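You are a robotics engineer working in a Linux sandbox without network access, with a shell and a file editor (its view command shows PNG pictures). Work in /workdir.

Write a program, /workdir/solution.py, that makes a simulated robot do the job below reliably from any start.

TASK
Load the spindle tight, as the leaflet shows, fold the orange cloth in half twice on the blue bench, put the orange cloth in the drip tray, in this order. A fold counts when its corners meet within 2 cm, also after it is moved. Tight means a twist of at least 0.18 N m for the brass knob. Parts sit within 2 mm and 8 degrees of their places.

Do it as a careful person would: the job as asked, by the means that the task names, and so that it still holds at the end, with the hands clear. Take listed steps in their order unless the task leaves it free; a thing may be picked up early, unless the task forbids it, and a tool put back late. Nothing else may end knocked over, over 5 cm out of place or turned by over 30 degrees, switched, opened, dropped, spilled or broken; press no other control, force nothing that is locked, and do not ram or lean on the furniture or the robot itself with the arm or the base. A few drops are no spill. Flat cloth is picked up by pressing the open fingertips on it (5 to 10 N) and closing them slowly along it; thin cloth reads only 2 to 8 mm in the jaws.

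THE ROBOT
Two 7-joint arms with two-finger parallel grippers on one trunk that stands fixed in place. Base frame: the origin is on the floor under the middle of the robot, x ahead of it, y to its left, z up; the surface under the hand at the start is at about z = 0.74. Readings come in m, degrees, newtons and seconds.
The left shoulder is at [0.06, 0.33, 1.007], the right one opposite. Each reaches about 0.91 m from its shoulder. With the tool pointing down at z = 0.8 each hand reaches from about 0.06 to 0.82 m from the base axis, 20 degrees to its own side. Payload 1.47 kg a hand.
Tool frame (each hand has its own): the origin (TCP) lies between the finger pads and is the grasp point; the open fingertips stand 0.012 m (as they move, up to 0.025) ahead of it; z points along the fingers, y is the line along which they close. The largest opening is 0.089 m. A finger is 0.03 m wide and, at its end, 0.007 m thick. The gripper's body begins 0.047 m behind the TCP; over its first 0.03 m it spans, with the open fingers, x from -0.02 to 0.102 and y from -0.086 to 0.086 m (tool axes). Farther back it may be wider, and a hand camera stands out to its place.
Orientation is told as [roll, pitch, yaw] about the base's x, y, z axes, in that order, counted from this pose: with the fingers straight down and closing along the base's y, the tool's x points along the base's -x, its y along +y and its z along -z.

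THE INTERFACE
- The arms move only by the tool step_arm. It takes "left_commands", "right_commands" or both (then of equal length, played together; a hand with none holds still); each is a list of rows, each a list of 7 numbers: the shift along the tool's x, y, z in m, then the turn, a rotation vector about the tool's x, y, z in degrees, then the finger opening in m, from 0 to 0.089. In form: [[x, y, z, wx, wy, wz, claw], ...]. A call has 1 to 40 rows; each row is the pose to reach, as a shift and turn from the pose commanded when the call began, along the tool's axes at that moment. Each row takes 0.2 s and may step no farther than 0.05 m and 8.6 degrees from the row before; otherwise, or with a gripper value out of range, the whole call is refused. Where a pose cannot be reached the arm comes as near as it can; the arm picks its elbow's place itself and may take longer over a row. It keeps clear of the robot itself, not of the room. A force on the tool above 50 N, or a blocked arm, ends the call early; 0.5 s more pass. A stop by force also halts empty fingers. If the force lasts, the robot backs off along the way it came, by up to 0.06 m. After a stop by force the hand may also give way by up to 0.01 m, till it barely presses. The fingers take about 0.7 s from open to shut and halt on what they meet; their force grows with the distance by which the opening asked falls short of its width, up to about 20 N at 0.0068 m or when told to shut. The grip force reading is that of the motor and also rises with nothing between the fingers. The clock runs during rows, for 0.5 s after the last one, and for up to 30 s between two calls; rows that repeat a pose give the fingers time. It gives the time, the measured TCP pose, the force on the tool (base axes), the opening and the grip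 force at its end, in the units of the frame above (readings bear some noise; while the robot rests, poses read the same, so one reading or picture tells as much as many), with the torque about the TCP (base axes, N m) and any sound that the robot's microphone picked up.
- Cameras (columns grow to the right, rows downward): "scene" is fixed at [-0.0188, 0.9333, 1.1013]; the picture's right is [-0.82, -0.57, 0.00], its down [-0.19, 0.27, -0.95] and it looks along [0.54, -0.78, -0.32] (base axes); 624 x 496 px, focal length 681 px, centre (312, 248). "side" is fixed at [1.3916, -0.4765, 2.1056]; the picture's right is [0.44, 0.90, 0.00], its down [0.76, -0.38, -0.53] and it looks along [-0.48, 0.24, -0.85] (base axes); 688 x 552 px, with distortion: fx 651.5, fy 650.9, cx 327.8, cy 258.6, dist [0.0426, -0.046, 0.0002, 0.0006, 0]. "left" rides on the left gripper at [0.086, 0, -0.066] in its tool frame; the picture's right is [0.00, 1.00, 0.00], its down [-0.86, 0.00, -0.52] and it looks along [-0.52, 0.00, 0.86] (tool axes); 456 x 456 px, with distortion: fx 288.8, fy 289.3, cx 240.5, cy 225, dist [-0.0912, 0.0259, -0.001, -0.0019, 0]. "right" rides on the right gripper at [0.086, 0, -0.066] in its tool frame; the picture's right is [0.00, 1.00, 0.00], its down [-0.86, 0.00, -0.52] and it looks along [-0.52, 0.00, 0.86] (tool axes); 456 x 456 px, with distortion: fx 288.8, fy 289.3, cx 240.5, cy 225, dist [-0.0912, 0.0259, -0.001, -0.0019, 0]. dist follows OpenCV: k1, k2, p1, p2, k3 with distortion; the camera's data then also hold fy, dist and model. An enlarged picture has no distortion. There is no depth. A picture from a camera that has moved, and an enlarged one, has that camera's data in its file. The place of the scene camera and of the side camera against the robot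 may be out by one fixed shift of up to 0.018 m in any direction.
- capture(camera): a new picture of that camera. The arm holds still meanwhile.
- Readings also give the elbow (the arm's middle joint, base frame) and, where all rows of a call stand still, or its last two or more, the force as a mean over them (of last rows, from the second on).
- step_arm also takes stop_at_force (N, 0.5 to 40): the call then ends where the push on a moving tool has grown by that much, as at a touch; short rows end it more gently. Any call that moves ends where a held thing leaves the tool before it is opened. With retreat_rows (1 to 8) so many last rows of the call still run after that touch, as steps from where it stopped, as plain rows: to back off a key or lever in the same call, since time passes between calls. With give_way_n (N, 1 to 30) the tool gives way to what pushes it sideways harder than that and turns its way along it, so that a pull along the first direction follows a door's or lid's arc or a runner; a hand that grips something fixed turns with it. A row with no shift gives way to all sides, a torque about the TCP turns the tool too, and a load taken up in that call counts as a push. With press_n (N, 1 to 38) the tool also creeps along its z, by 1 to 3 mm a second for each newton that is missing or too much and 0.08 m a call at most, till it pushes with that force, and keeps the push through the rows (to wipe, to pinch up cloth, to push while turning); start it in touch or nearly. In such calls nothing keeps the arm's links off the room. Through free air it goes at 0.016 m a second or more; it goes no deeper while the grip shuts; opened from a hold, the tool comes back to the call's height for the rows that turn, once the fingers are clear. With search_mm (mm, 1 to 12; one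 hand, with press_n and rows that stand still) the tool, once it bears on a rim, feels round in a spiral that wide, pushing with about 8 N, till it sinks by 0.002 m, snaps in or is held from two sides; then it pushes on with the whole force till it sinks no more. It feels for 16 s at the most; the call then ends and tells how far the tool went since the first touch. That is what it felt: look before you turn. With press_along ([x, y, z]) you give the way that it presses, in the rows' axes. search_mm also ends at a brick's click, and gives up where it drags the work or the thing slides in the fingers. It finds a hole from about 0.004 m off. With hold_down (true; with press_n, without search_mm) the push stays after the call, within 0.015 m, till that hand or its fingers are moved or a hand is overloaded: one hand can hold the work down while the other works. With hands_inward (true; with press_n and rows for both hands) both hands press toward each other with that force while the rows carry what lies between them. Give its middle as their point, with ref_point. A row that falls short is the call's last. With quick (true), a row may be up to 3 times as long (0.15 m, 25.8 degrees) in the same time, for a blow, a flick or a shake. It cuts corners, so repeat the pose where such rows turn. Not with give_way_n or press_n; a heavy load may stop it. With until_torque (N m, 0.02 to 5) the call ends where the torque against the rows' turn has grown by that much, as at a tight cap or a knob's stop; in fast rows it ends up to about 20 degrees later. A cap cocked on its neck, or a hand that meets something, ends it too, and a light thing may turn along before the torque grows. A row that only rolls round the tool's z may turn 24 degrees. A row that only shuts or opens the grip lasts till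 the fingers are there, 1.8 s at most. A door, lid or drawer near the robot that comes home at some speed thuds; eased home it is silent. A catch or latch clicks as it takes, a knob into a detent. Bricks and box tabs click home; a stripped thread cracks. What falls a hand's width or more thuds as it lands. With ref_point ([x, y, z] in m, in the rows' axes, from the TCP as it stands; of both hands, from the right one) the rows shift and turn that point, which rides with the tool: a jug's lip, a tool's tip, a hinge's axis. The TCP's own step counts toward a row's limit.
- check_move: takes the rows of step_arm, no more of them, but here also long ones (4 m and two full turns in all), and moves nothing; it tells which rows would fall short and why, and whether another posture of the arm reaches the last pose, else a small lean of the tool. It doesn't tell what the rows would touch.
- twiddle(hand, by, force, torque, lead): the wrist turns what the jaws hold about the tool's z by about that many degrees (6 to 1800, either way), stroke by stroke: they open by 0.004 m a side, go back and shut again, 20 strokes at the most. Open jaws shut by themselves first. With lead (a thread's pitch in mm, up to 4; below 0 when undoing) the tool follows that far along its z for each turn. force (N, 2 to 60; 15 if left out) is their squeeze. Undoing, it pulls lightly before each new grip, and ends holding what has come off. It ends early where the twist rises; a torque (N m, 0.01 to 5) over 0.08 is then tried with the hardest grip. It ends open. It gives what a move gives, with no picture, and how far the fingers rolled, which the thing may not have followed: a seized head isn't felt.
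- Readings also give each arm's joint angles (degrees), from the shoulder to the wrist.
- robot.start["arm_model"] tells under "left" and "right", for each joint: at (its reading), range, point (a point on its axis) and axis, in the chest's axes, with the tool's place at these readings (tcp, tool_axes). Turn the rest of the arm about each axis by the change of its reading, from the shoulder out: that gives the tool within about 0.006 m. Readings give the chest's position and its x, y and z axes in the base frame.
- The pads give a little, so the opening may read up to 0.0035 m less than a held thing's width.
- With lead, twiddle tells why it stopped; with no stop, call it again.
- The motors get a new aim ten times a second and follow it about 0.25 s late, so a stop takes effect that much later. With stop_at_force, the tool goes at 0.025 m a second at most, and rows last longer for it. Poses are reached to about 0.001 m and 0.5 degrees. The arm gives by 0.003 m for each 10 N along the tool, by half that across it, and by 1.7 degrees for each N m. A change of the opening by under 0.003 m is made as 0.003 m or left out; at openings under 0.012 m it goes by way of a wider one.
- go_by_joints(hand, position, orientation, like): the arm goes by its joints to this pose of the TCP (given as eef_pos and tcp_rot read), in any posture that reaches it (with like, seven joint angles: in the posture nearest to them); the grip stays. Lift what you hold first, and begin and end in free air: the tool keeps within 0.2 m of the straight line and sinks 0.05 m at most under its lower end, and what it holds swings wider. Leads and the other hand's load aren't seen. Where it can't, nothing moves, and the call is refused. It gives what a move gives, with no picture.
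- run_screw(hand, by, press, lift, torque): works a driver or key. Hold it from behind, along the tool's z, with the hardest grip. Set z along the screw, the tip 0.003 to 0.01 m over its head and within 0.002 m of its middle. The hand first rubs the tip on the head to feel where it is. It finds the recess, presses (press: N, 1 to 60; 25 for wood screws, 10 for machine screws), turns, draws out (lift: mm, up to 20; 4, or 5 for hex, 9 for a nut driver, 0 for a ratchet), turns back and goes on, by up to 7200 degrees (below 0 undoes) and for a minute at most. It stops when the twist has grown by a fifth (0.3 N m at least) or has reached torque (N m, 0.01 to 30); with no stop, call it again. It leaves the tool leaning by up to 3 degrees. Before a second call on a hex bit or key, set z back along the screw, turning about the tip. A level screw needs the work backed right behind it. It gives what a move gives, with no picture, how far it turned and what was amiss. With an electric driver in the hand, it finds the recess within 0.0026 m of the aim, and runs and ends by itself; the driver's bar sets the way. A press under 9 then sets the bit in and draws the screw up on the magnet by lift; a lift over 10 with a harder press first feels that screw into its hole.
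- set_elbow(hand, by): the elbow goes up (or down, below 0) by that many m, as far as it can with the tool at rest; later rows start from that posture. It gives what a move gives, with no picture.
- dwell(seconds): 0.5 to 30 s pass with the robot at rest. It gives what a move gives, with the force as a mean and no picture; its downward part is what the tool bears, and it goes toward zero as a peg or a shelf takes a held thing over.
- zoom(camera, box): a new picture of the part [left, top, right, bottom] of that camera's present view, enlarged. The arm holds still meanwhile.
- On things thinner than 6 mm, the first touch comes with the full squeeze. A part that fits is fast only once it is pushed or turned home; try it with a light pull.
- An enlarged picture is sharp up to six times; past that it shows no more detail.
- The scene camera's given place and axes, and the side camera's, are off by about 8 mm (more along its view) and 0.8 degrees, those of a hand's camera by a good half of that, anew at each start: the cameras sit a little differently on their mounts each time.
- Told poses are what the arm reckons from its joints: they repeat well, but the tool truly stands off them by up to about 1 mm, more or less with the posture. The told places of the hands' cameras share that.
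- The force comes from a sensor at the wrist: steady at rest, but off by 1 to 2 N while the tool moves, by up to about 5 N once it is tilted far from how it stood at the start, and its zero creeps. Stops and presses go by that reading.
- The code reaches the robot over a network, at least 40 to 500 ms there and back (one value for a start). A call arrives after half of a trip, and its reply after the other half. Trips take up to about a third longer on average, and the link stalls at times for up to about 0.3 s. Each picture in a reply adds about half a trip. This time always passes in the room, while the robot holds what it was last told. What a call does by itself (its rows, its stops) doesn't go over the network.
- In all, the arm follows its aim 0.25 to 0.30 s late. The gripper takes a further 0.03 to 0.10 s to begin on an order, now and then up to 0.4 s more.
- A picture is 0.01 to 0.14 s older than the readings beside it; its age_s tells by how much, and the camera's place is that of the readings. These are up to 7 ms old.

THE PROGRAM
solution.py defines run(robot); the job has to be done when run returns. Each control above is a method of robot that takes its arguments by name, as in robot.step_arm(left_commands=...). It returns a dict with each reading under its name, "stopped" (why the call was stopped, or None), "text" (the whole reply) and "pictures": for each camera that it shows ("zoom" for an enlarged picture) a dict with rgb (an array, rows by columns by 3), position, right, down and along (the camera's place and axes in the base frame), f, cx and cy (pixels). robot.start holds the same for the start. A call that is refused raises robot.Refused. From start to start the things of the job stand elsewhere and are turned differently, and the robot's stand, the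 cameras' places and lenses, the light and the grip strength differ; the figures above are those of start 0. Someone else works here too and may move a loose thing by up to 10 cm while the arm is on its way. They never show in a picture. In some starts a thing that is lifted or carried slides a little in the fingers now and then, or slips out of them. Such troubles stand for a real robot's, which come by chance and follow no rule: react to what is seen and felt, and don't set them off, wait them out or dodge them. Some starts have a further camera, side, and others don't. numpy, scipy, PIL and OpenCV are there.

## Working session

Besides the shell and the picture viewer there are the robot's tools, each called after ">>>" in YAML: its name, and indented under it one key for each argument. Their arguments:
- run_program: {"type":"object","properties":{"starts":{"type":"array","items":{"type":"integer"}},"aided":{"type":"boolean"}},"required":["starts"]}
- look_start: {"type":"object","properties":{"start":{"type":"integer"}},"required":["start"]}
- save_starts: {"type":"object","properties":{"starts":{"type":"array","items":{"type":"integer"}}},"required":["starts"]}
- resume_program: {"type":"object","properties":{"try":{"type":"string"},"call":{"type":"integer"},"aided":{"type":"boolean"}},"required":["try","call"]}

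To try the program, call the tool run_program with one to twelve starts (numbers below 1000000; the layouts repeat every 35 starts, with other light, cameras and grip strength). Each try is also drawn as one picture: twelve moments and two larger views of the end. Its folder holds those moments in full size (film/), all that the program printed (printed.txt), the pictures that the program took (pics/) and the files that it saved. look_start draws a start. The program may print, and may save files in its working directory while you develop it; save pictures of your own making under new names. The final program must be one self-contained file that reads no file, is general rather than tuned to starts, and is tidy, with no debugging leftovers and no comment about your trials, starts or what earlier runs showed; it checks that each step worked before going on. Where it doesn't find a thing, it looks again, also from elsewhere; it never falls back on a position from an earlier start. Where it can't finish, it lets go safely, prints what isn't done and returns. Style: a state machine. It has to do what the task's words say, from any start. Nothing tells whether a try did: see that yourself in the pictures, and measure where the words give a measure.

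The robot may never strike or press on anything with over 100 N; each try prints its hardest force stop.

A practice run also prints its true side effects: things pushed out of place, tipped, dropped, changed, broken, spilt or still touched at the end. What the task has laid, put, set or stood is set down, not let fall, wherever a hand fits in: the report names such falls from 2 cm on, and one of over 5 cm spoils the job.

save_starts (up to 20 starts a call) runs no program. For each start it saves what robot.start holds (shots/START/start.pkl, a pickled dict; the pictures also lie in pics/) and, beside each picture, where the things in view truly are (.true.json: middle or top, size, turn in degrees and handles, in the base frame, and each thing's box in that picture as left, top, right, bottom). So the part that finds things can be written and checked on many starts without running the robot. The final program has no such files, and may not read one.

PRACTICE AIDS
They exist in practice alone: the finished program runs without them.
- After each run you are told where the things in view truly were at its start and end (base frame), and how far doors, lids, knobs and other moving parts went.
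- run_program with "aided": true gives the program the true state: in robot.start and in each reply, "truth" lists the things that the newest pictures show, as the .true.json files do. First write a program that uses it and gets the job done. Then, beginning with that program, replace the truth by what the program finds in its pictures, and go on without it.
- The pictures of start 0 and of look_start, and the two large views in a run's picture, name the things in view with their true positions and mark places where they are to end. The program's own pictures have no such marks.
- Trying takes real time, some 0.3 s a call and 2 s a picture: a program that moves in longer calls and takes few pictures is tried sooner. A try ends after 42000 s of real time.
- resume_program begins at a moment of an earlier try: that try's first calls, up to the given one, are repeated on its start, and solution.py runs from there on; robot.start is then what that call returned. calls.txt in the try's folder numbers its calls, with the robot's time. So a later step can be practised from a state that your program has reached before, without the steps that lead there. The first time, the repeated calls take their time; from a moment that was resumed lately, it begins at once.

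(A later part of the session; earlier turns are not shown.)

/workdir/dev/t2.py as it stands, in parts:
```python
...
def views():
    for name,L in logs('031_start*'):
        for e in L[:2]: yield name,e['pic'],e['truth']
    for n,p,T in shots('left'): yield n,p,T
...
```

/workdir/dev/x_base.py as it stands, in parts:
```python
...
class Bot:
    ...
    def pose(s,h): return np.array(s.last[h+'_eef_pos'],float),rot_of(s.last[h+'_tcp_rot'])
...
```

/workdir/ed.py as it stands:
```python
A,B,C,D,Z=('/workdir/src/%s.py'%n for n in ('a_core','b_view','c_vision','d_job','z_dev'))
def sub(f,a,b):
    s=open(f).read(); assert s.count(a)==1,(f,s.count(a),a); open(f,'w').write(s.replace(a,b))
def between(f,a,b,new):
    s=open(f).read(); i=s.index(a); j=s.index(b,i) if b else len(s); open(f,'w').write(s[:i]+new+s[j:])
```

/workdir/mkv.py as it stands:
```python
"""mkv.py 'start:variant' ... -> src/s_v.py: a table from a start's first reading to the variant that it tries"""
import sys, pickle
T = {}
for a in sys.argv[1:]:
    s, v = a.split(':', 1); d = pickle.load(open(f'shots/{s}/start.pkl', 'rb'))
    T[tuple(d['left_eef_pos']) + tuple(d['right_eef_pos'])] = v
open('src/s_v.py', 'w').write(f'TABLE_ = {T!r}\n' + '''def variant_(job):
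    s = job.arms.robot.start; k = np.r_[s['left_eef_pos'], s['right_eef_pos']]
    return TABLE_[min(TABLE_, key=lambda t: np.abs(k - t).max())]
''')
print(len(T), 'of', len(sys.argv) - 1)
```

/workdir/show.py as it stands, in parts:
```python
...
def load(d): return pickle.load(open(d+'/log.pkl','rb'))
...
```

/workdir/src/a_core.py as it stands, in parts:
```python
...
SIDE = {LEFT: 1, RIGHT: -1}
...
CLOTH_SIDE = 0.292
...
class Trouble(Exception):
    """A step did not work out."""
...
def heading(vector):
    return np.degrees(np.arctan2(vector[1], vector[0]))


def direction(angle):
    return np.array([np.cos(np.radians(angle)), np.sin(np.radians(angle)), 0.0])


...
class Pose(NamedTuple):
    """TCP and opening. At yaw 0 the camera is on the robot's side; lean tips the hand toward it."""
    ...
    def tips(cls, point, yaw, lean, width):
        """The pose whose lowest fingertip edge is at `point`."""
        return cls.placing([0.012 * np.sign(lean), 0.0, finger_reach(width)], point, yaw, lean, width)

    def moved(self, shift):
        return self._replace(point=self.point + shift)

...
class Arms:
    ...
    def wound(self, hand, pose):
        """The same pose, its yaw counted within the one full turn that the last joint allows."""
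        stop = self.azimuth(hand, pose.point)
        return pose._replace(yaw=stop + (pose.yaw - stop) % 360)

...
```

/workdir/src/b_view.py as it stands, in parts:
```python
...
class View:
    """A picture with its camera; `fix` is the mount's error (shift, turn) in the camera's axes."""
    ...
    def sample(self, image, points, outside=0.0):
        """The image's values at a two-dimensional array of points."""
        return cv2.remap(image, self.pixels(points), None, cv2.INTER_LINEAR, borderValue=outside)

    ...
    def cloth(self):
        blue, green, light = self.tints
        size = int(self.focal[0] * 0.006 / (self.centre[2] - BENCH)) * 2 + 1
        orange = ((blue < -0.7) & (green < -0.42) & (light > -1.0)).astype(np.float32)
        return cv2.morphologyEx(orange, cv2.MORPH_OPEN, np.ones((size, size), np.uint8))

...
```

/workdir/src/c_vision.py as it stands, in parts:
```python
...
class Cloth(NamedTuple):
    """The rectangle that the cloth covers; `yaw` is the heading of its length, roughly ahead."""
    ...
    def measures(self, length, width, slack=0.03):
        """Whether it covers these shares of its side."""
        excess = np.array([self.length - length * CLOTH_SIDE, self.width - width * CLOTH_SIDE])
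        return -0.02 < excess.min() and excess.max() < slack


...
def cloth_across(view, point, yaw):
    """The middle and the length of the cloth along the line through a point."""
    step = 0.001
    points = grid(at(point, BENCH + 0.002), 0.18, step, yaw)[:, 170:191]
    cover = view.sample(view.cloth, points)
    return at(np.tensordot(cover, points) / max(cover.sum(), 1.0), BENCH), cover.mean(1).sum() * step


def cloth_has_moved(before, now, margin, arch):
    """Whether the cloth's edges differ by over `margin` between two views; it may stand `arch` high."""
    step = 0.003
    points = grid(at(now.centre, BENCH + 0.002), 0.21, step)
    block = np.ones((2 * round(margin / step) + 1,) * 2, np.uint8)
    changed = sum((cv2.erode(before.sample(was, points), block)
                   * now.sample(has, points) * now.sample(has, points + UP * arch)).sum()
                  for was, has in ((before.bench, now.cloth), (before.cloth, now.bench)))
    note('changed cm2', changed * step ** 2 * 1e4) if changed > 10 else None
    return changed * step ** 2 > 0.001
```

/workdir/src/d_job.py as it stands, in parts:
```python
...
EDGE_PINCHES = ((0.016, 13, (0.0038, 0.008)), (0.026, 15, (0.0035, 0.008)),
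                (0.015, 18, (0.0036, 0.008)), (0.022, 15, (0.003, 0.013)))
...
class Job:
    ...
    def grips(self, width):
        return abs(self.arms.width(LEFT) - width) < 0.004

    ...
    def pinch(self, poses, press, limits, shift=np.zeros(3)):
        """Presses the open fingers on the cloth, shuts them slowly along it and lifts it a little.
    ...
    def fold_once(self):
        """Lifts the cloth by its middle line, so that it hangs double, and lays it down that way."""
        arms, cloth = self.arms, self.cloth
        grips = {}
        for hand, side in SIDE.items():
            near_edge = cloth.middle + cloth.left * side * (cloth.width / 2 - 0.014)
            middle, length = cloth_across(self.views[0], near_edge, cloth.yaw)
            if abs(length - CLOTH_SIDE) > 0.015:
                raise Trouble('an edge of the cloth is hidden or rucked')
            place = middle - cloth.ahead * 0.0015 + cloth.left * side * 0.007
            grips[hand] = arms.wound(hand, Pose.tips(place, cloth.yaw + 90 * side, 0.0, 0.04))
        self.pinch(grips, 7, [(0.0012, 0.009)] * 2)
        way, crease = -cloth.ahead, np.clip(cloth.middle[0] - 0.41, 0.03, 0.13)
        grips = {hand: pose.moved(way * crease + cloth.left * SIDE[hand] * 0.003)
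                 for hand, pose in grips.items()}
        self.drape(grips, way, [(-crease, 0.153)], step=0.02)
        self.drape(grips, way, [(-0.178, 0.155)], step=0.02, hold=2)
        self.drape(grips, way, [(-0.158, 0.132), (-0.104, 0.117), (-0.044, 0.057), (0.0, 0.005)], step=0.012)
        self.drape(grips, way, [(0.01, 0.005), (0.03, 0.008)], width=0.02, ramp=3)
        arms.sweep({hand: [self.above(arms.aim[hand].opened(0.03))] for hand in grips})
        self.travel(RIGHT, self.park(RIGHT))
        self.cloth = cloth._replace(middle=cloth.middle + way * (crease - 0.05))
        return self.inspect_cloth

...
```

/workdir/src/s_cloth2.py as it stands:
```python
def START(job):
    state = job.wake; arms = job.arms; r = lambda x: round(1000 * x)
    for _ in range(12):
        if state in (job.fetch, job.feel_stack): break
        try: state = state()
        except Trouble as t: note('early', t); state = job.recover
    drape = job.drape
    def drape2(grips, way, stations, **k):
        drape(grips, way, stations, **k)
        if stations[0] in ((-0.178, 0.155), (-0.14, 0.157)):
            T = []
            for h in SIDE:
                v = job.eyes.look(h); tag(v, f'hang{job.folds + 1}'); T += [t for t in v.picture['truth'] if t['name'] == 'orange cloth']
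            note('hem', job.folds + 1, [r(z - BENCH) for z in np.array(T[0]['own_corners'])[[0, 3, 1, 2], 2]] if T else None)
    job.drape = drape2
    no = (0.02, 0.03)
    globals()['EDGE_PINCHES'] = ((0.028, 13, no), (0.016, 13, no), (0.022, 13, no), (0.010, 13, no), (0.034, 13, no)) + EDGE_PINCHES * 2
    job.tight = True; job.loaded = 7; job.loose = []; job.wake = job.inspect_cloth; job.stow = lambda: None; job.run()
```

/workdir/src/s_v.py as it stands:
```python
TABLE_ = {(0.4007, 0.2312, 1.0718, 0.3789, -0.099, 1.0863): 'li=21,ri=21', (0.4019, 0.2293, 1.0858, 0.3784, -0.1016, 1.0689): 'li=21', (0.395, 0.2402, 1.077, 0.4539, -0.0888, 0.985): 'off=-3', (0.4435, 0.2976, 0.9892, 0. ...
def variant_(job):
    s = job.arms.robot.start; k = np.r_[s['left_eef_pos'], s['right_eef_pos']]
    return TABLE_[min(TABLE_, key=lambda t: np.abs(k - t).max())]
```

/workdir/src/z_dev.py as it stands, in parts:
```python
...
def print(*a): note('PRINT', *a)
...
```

```bash
cd /workdir; for d in runs/100_*; do echo "${d##*start}: $(grep '^pinch\|^hem\|^cloth' $d/dbg.txt | sed 's/^cloth.*size \[\([0-9]*\)\.[0-9], \([0-9]*\).*near \([0-9]*\) far \([0-9]*\)/(\1x\2 \3)/; s/pinch \[0\.00\([0-9]*\), 0\.00\([0-9]*\)\]/\1|\2/; s/, /,/g' | tr '\n' ' ') $(grep '^cloth' $d/dbg.txt | tail -1 | sed 's/.*far/far/')"; done; ./ls1 100
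```

```text
1: (300x294 289) (299x293 289) 23|23 hem 1 [21,23,19,20] (150x299 7) 36|6 (149x296 7) 4|64 (149x294 7) 4|64 (149x294 6) 52|56 (149x295 6) 52|6 (149x294 7) 36|6 hem 2 [17,27,16,23] (151x153 11)  far 14
105: (300x294 288) 23|23 hem 1 [19,21,19,20] (150x298 7) 41|61 (150x293 7) 32|72 (150x295 7) 41|64 (149x295 6) 41|67 (149x293 6) 41|61 (149x293 6) 52|52 hem 2 [20,29,20,23] (150x153 8)  far 13
114: (300x294 289) 23|23 hem 1 [20,22,19,19] (150x298 6) 39|52 (150x294 6) 36|65 (150x294 6) 39|73 (150x294 6) 39|73 (149x294 6) 36|65 (151x294 6) 39|6 hem 2 [17,26,16,22] (150x153 10)  far 14
138: (297x292 288) 23|23 hem 1 [21,23,20,20] (149x297 6) 48|53 (150x292 7) 36|63 (149x289 6) 4|48 (149x291 6) 44|67 (150x291 5) 36|63 (149x292 5) 36|48 hem 2 [20,27,19,25] (150x151 11)  far 14
17: (298x293 289) 28|25 hem 1 [19,21,19,19] (150x299 6) 53|56 (150x294 7) 45|64 (149x294 6) 48|64 (149x294 6) 48|64 (149x294 5) 48|59 (150x294 7) 31|64 hem 2 [17,27,16,23] (151x152 11)  far 15
316: (299x294 289) (300x294 289) 24|24 hem 1 [20,22,19,20] (150x299 6) 48|53 (150x294 7) 48|59 (150x294 6) 35|77 (149x294 6) 4|68 (150x293 5) 4|59 (149x295 6) 48|55 hem 2 [20,28,20,23] (151x153 9)  far 13
334: (297x295 289) 24|24 hem 1 [20,22,19,20] (151x298 8) 36|48 (149x295 8) 52|56 (149x294 7) 36|6 (150x294 7) 48|48 (148x294 7) 48|48 (148x293 8) 36|56 hem 2 [20,27,20,24] (150x152 10)  far 13
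35: (300x295 288) 24|24 hem 1 [18,20,20,20] (150x299 6) 6|6 (150x295 6) 36|72 (149x294 6) 43|67 (150x293 6) 4|72 (149x295 6) 36|48 (151x292 5) 56|65 hem 2 [19,30,18,23] (152x152 8)  far 11
370: (300x294 289) 26|26 hem 1 [20,22,19,19] (150x299 7) 35|61 (150x294 8) 38|67 (149x294 6) 38|51 (148x294 5) 38|64 (149x295 6) 51|61 (149x295 6) 58|58 hem 2 [20,26,19,22] (151x152 7)  far 11
413: (300x294 289) 24|24 hem 1 [19,21,18,19] (150x299 6) 56|56 (150x295 7) 35|73 (149x294 6) 35|77 (150x294 6) 32|56 (149x294 6) 38|63 (149x294 6) 35|59 hem 2 [18,27,17,24] (150x152 11)  far 13
52: (300x294 290) 24|24 hem 1 [20,23,20,20] (150x299 6) 41|54 (150x294 7) 37|71 (150x294 6) 37|65 (149x295 6) 37|68 (150x293 6) 37|54 (149x295 6) 41|65 hem 2 [17,27,17,24] (150x152 13)  far 17
61: (299x293 289) 22|22 hem 1 [19,21,20,20] (150x298 6) 33|48 (149x294 6) 37|59 (149x295 6) 37|7 (149x294 7) 33|63 (149x293 6) 37|59 (149x293 5) 33|56 hem 2 [19,26,19,22] (150x153 9)  far 14
1: 
105: 
114: 
138: 
17: 
316: 
334: 
35: 
370: 
413: 
52: 
61: 
```

```bash
cd /workdir && cat > /tmp/off.py <<'E'
import glob, re, numpy as np
rows = []
for f in sorted(glob.glob('/workdir/runs/*/dbg.txt')):
    n = int(f.split('/')[-2][:3])
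    if n < 64: continue
    L = open(f).read().split('\n'); own = None; st = None; first = True
    for l in L:
        if l.startswith('cloth') and ' own ' in l: own = np.array(eval(l.split(' own ')[1].split(' near')[0])); size = eval(l.split('size ')[1].split(' own')[0])
        m = re.match(r'\[\d+\] (\w+)', l)
        if m: st = m.group(1)
        if l.startswith('pinch') and st == 'fold_again' and own is not None and first:
            w = eval(l[6:]); first = False
            d = ((own[0] - own[3]) + (own[1] - own[2])) / 2
            rows.append((w[1] * 1000, d[0], d[1], size[0], f.split('/')[-2]))
rows.sort()
for r in rows[:22]: print(r)
A = np.array([r[:4] for r in rows]); print(len(A))
for lo, hi in ((-30, -6), (-6, -4), (-4, -3), (-3, -2), (-2, -1), (-1, 0), (0, 2), (2, 10)):
    m = (A[:, 1] >= lo) & (A[:, 1] < hi); print(lo, hi, m.sum(), np.sort(A[m, 0]).round(1)[:12])
E
python3 /tmp/off.py
```

```text
(2.4, np.float64(-22.0), np.float64(4.0), 151.1, '090_start413')
(2.7, np.float64(-9.5), np.float64(7.0), 148.5, '066_start138')
(2.7, np.float64(-9.5), np.float64(7.0), 149.3, '073_start138')
(2.7, np.float64(-9.5), np.float64(7.0), 149.3, '074_start138')
(2.7, np.float64(-9.5), np.float64(7.0), 150.4, '072_start138')
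(2.9, np.float64(-13.0), np.float64(8.5), 149.6, '083_start114')
(3.1, np.float64(0.5), np.float64(3.0), 149.3, '064_start114')
(3.1, np.float64(0.5), np.float64(3.0), 149.3, '068_start114')
(3.2, np.float64(-9.5), np.float64(7.0), 149.3, '076_start138')
(3.6, np.float64(0.5), np.float64(3.0), 149.3, '069_start114')
(3.6, np.float64(0.5), np.float64(3.0), 149.3, '077_start114')
(4.7, np.float64(0.5), np.float64(3.0), 149.3, '070_start114')
(4.8, np.float64(-3.5), np.float64(4.0), 151.0, '100_start334')
(4.8, np.float64(-2.0), np.float64(2.0), 150.6, '100_start61')
(5.1000000000000005, np.float64(-2.0), np.float64(3.5), 150.4, '089_start370')
(5.2, np.float64(-3.5), np.float64(2.5), 150.8, '100_start114')
(5.2, np.float64(-2.0), np.float64(4.0), 150.6, '083_start334')
(5.2, np.float64(-1.0), np.float64(3.0), 150.4, '065_start105')
(5.2, np.float64(-1.0), np.float64(3.5), 150.5, '083_start105')
(5.2, np.float64(0.5), np.float64(3.0), 149.3, '067_start114')
(5.2, np.float64(0.5), np.float64(3.0), 149.3, '071_start114')
(5.3, np.float64(-2.0), np.float64(2.5), 150.7, '100_start316')
39
-30 -6 7 [2.4 2.7 2.7 2.7 2.7 2.9 3.2]
-6 -4 0 []
-4 -3 2 [4.8 5.2]
-3 -2 5 [5.4 5.5 6.  6.1 6.1]
-2 -1 15 [4.8 5.1 5.2 5.3 5.3 5.3 5.3 5.5 5.6 5.6 5.6 5.7]
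-1 0 2 [5.2 5.2]
0 2 8 [3.1 3.1 3.6 3.6 4.7 5.2 5.2 5.6]
2 10 0 []
```

```bash
cd /workdir && cat > /tmp/clr.py <<'E'
import glob, json, numpy as np
exec(''.join(open(f'/workdir/src/{n}.py').read() for n in ('a_core',)))
out = []
for s in range(1, 36):
    T = {}
    for f in glob.glob(f'/workdir/shots/{s}/**/*.true.json', recursive=True):
        J = json.load(open(f)); J = J if isinstance(J, list) else J.get('things', J)
        for t in J:
            if t['name'] == 'drip tray' and 'centre' not in t: continue
            T.setdefault(t['name'], t)
    C = np.array(T['orange cloth']['own_corners']); tr = T['drip tray']; sp = np.array(T['dipping spindle']['centre'])
    yaw = (heading(C[2] + C[3] - C[0] - C[1]) + 45) % 90 - 45; ahead, left = direction(yaw), direction(yaw + 90)
    crease = np.clip(C.mean(0)[0] - 0.41, 0.03, 0.13)
    ax = np.array([direction(tr['yaw']), direction(tr['yaw'] + 90)])
    def dtray(p):
        q = np.abs(ax @ (p - tr['centre'])) - 0.1125
        return np.linalg.norm(np.maximum(q, 0)) + min(q.max(), 0)
    mr, ml = (C[1] + C[2]) / 2, (C[0] + C[3]) / 2
    f = lambda a, b: min(dtray(mr + ahead * x) for x in np.linspace(a, b, 20))
    g = min(np.linalg.norm((ml + ahead * x - sp)[:2]) for x in np.linspace(-crease - 0.03, 0.178 - crease, 30))
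    out.append((round(1000 * f(-crease - 0.05, -crease + 0.02)), round(1000 * f(-0.028, 0.028)), round(1000 * g), s))
print('lay, pinch, spindle, start'); print(sorted(out)[:14]); print(sorted(out, key=lambda o: o[1])[:8]); print(sorted(out, key=lambda o: o[2])[:8])
E
python3 /tmp/clr.py; grep -n '' runs/100_start61/trace.txt | awk '$4=="r"' | sed -n 8,26p | cut -c1-170
```

```text
37:66 100.3 step_arm r 3  [0.5048, -0.2844, 0.7806] [0.1, -0.2, -88.4] [0.1, -0.5, -0.1] 0.0022 27.9 [1, 14, 5, 134, -3, 32, -84] 
39:67 102.5 step_arm r 7  [0.5062, -0.2878, 0.9168] [0.0, 0.4, -87.8] [-0.2, 1.6, -0.5] 0.0022 27.8 [0, -1, 6, 126, 1, 54, -87] 
41:68 104.6 step_arm r 7  [0.5918, -0.2849, 0.9195] [0.1, 0.3, -87.9] [-0.4, 0.8, -0.5] 0.0022 27.6 [0, 15, 6, 107, -1, 59, -86] 
43:71 110.2 step_arm r 22  [0.4141, -0.2903, 0.7697] [0.2, 0.4, -87.8] [0.8, 2.1, 1.0] 0.0022 27.8 [0, 3, 6, 153, 0, 24, -86] 
45:72 112.3 step_arm r 6  [0.3836, -0.2917, 0.7721] [0.0, 0.3, -88.2] [0.5, 0.1, -0.6] 0.0196 0.0 [0, -2, 7, 158, 1, 24, -86] 
47:73 113.8 step_arm r 4  [0.3836, -0.2919, 0.9153] [0.1, 0.4, -88.2] [-0.2, -0.4, -0.2] 0.0296 0.1 [1, -25, 5, 150, 3, 55, -88] 
48:74 117.8 step_arm r 16  [0.3205, -0.4507, 1.058] [0.1, -0.1, -179.8] [0.1, -0.5, -0.4] 0.0296 0.1 [-29, -38, 3, 135, 2, 83, -27] 
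51:78 129.7 step_arm r 11  [0.5169, -0.1408, 0.9253] [0.0, 0.1, -177.9] [-0.3, -0.2, -0.4] 0.0396 0.0 [-15, 9, 39, 116, -7, 58, 25] 
54:82 134.5 step_arm r 5  [0.5164, -0.141, 0.7937] [0.0, 0.0, -177.8] [-0.3, -0.4, -0.4] 0.0396 0.1 [-11, 24, 34, 122, -21, 40, 35] 
55:83 136.4 step_arm r 2  [0.5155, -0.1379, 0.7933] [0.0, 0.0, -177.2] [-0.2, 0.1, -0.2] 0.0396 0.1 [-11, 24, 34, 122, -21, 40, 35] 
57:85 138.2 step_arm r 1 {'stop_at_force': 6} [0.5158, -0.1381, 0.7752] [0.0, 0.0, -177.3] [-0.2, -0.3, -0.3] 0.0396 0.2 [-10, 26, 33, 122, -23, 38, 36] 
59:86 140.3 step_arm r 7 {'press_n': 13} [0.518, -0.1369, 0.7663] [0.0, 0.6, -177.2] [-3.5, -1.4, 13.6] 0.0403 1.8 [-8, 28, 32, 122, -25, 36, 37] 
61:87 143.8 step_arm r 14 {'press_n': 13} [0.5196, -0.1379, 0.7673] [-0.1, 0.7, -177.1] [-0.1, -2.0, 12.6] 0.0048 21.7 [-8, 28, 31, 122, -24, 36, 37] 
63:88 145.3 step_arm r 3  [0.5141, -0.137, 0.7774] [0.0, 0.0, -177.1] [0.1, -0.5, -0.4] 0.0048 22.2 [-9, 26, 33, 122, -23, 38, 36] 
65:89 146.2 step_arm r 1  [0.5175, -0.1374, 0.7691] [0.0, 0.0, -177.6] [-0.2, -0.3, -0.3] 0.0048 21.5 [-8, 27, 32, 122, -24, 37, 37] 
67:90 147.7 step_arm r 4 {'press_n': 7} [0.5187, -0.1369, 0.7675] [0.0, 0.4, -177.7] [-2.0, -1.0, 6.7] 0.0048 21.8 [-8, 28, 31, 122, -24, 36, 38] 
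69:91 155.4 step_arm r 10 {'press_n': 7} [0.5199, -0.1368, 0.7662] [0.0, 0.6, -177.4] [-1.2, -0.5, 7.5] 0.0407 0.4 [-8, 28, 31, 122, -24, 36, 37] 
72:94 161.0 step_arm r 1  [0.5196, -0.1368, 0.7648] [-0.1, 0.4, -177.5] [0.5, -0.9, 4.6] 0.0529 0.3 [-8, 28, 31, 122, -24, 36, 37] 
73:95 163.3 step_arm r 8  [0.519, -0.1374, 0.9194] [-0.2, 0.0, -177.5] [-0.1, -0.7, -0.4] 0.0529 0.0 [-14, 10, 38, 115, -7, 57, 26] Traceback (most recent call last):
  File "/tmp/clr.py", line 11, in <module>
    C = np.array(T['orange cloth']['own_corners']); tr = T['drip tray']; sp = np.array(T['dipping spindle']['centre'])
                                                         ~^^^^^^^^^^^^^
KeyError: 'drip tray'
```

```bash
cd /workdir && python3 - <<'E'
import glob, json
for s in range(0, 40):
    S = set()
    for f in glob.glob(f'/workdir/shots/{s}/**/*.true.json', recursive=True):
        J = json.load(open(f))
        for t in J:
            if t['name'] == 'drip tray': S.add(tuple(k for k in t if k in ('centre', 'top', 'yaw')))
    if s < 3 or ('centre', 'yaw') not in S: print(s, S)
E
```

```text
Traceback (most recent call last):
  File "<stdin>", line 7, in <module>
TypeError: string indices must be integers, not 'str'
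```

```bash
cd /workdir && sed -i "s/            if t\['name'\] == 'drip tray' and 'centre' not in t: continue/            if t['name'] == 'drip tray' and 'centre' not in t: t['centre'] = [v for k, v in t.items() if 'top' in k][0]/" /tmp/clr.py && python3 /tmp/clr.py
```

```text
lay, pinch, spindle, start
[(6, 24, 110, 26), (14, 37, 376, 8), (17, 1, 71, 10), (24, 24, 108, 28), (25, 21, 254, 17), (29, 18, 105, 12), (32, 26, 364, 1), (36, 13, 407, 31), (36, 44, 314, 3), (43, 54, 90, 7), (44, 6, 92, 2), (47, 40, 182, 6), (56, 50, 137, 20), (59, 67, 71, 22)]
[(17, 1, 71, 10), (44, 6, 92, 2), (36, 13, 407, 31), (29, 18, 105, 12), (25, 21, 254, 17), (97, 22, 123, 21), (6, 24, 110, 26), (24, 24, 108, 28)]
[(149, 97, 57, 13), (85, 56, 58, 15), (17, 1, 71, 10), (59, 67, 71, 22), (43, 54, 90, 7), (44, 6, 92, 2), (151, 97, 95, 11), (91, 71, 95, 23)]
```

```bash
cd /workdir && python3 - <<'E'
from ed import *
sub(C, '''def cloth_has_moved(''', '''def is_bare(view, ends, width):
    """Whether there is nothing on the bench in a strip; `width` is a vector across it."""
    points = np.linspace(*ends, 80) + np.linspace(0, 1, 5)[:, None, None] * width
    return (view.sample(view.bench, points) < 0.5).sum() < 3


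def cloth_has_moved(''')
between(D, "        arms, cloth = self.arms, self.cloth\n        grips = {}\n", "        grips = {hand: pose.moved(way * crease", '''        arms, cloth, view, grips = self.arms, self.cloth, self.views[0], {}
        way, crease = -cloth.ahead, np.clip(cloth.middle[0] - 0.41, 0.03, 0.13)
        for hand, side in SIDE.items():
            out = cloth.left * side
            place, length = cloth_across(view, cloth.middle + out * (cloth.width / 2 - 0.014), cloth.yaw)
            if abs(length - CLOTH_SIDE) > 0.015:
                raise Trouble('an edge of the cloth is hidden or rucked')
            beside = [place + out * 0.021 + way * far for far in (-0.03, crease + 0.05)]
            if is_bare(view, beside, out * 0.01) and self.setbacks % 3 < 2:
                place = place + out * 0.007     # fingers that overhang the edge leave no corner to snag
            grips[hand] = arms.wound(hand, Pose.tips(place + way * 0.0015, cloth.yaw + 90 * side, 0.0, 0.04))
        self.pinch(grips, 7, [(0.0012, 0.009)] * 2)
''')
E
cat > /tmp/bare.py <<'E'
import sys, pickle, glob, cv2, numpy as np
note = lambda *a: None
exec(''.join(open(f'/workdir/src/{n}.py').read() for n in ('a_core', 'b_view', 'c_vision')))
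R = {}
for d in sorted(glob.glob('/workdir/runs/*/log.pkl')):
    s = int(d.split('start')[1].split('/')[0]); n = int(d.split('/')[-2][:3])
    if n < 40: continue
    L = pickle.load(open(d, 'rb'))
    for e in L:
        if e.get('tag') == 'cloth' and e['cloth'] and Cloth(*e['cloth']).measures(1, 1):
            view = View(dict(e['pic'], rgb=cv2.imdecode(e['png'], 1)), e['fix']); cloth = Cloth(*e['cloth'])
            way, crease = -cloth.ahead, np.clip(cloth.middle[0] - 0.41, 0.03, 0.13); o = ''
            for hand, side in SIDE.items():
                out = cloth.left * side
                place, length = cloth_across(view, cloth.middle + out * (cloth.width / 2 - 0.014), cloth.yaw)
                o += '.' if is_bare(view, [place + out * 0.021 + way * far for far in (-0.03, crease + 0.05)], out * 0.01) else hand[0]
            R.setdefault((s - 1) % 35 + 1, []).append(o); break
for k in sorted(R): print(k, ' '.join(R[k]), end=' | ')
E
python3 /tmp/bare.py
```

```text
1 .. .. .. .. .. | 2 .r .r | 3 .. | 4 .. | 5 l. | 6 .. | 7 .. .. .. .. | 8 .r .r | 9 .. .. .. .. .. | 10 .r .r | 11 .. l. | 12 .r .r | 13 l. | 14 .. .. | 15 .. .. | 16 .. .. | 17 .. .. .. .. | 18 .. | 19 .. .. .. | 20 .. .. .. .. | 21 .. | 22 .. | 23 .. .. .. | 24 .. | 25 .. | 26 .r .r .r | 27 .. .. .. | 28 .. .. .. .. .. | 29 .. | 30 .. | 31 .r | 33 .. .. .. | 34 .. | 35 .. .. .. .. .. | 
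```

```bash
cd /workdir && python3 - <<'E'
s = open('src/s_cloth2.py').read()
a = s.index("    no = (0.02"); b = s.index("    job.tight = True")
s = s[:a] + '''    V = dict(i=16, off=0); V.update(eval(f'dict({variant_(job)})')); note('hem', V)
    globals()['EDGE_PINCHES'] = ((V['i'] / 1000, 15, (0.0035, 0.008)),) + EDGE_PINCHES
    across = cloth_across
    def across2(view, point, yaw):
        p, l = across(view, point, yaw); return p + direction(yaw) * V['off'] / 1000, l
    globals()['cloth_across'] = across2
''' + s[b:].replace('job.stow = lambda: None; ', '')
open('src/s_cloth3.py', 'w').write(s)
E
python3 mkv.py 2:i=28 10:i=34 26:i=22 8:i=10 31:i=28,off=-4 12:i=34,off=-4 3:i=16,off=-4 4:i=22,off=-4 6:i=16,off=2 7:i=16,off=4 9:i=16,off=-2 14:i=10,off=1 && ./bld a_core b_view c_vision d_job z_dev s_v s_cloth3
```

```text
12 of 12
```

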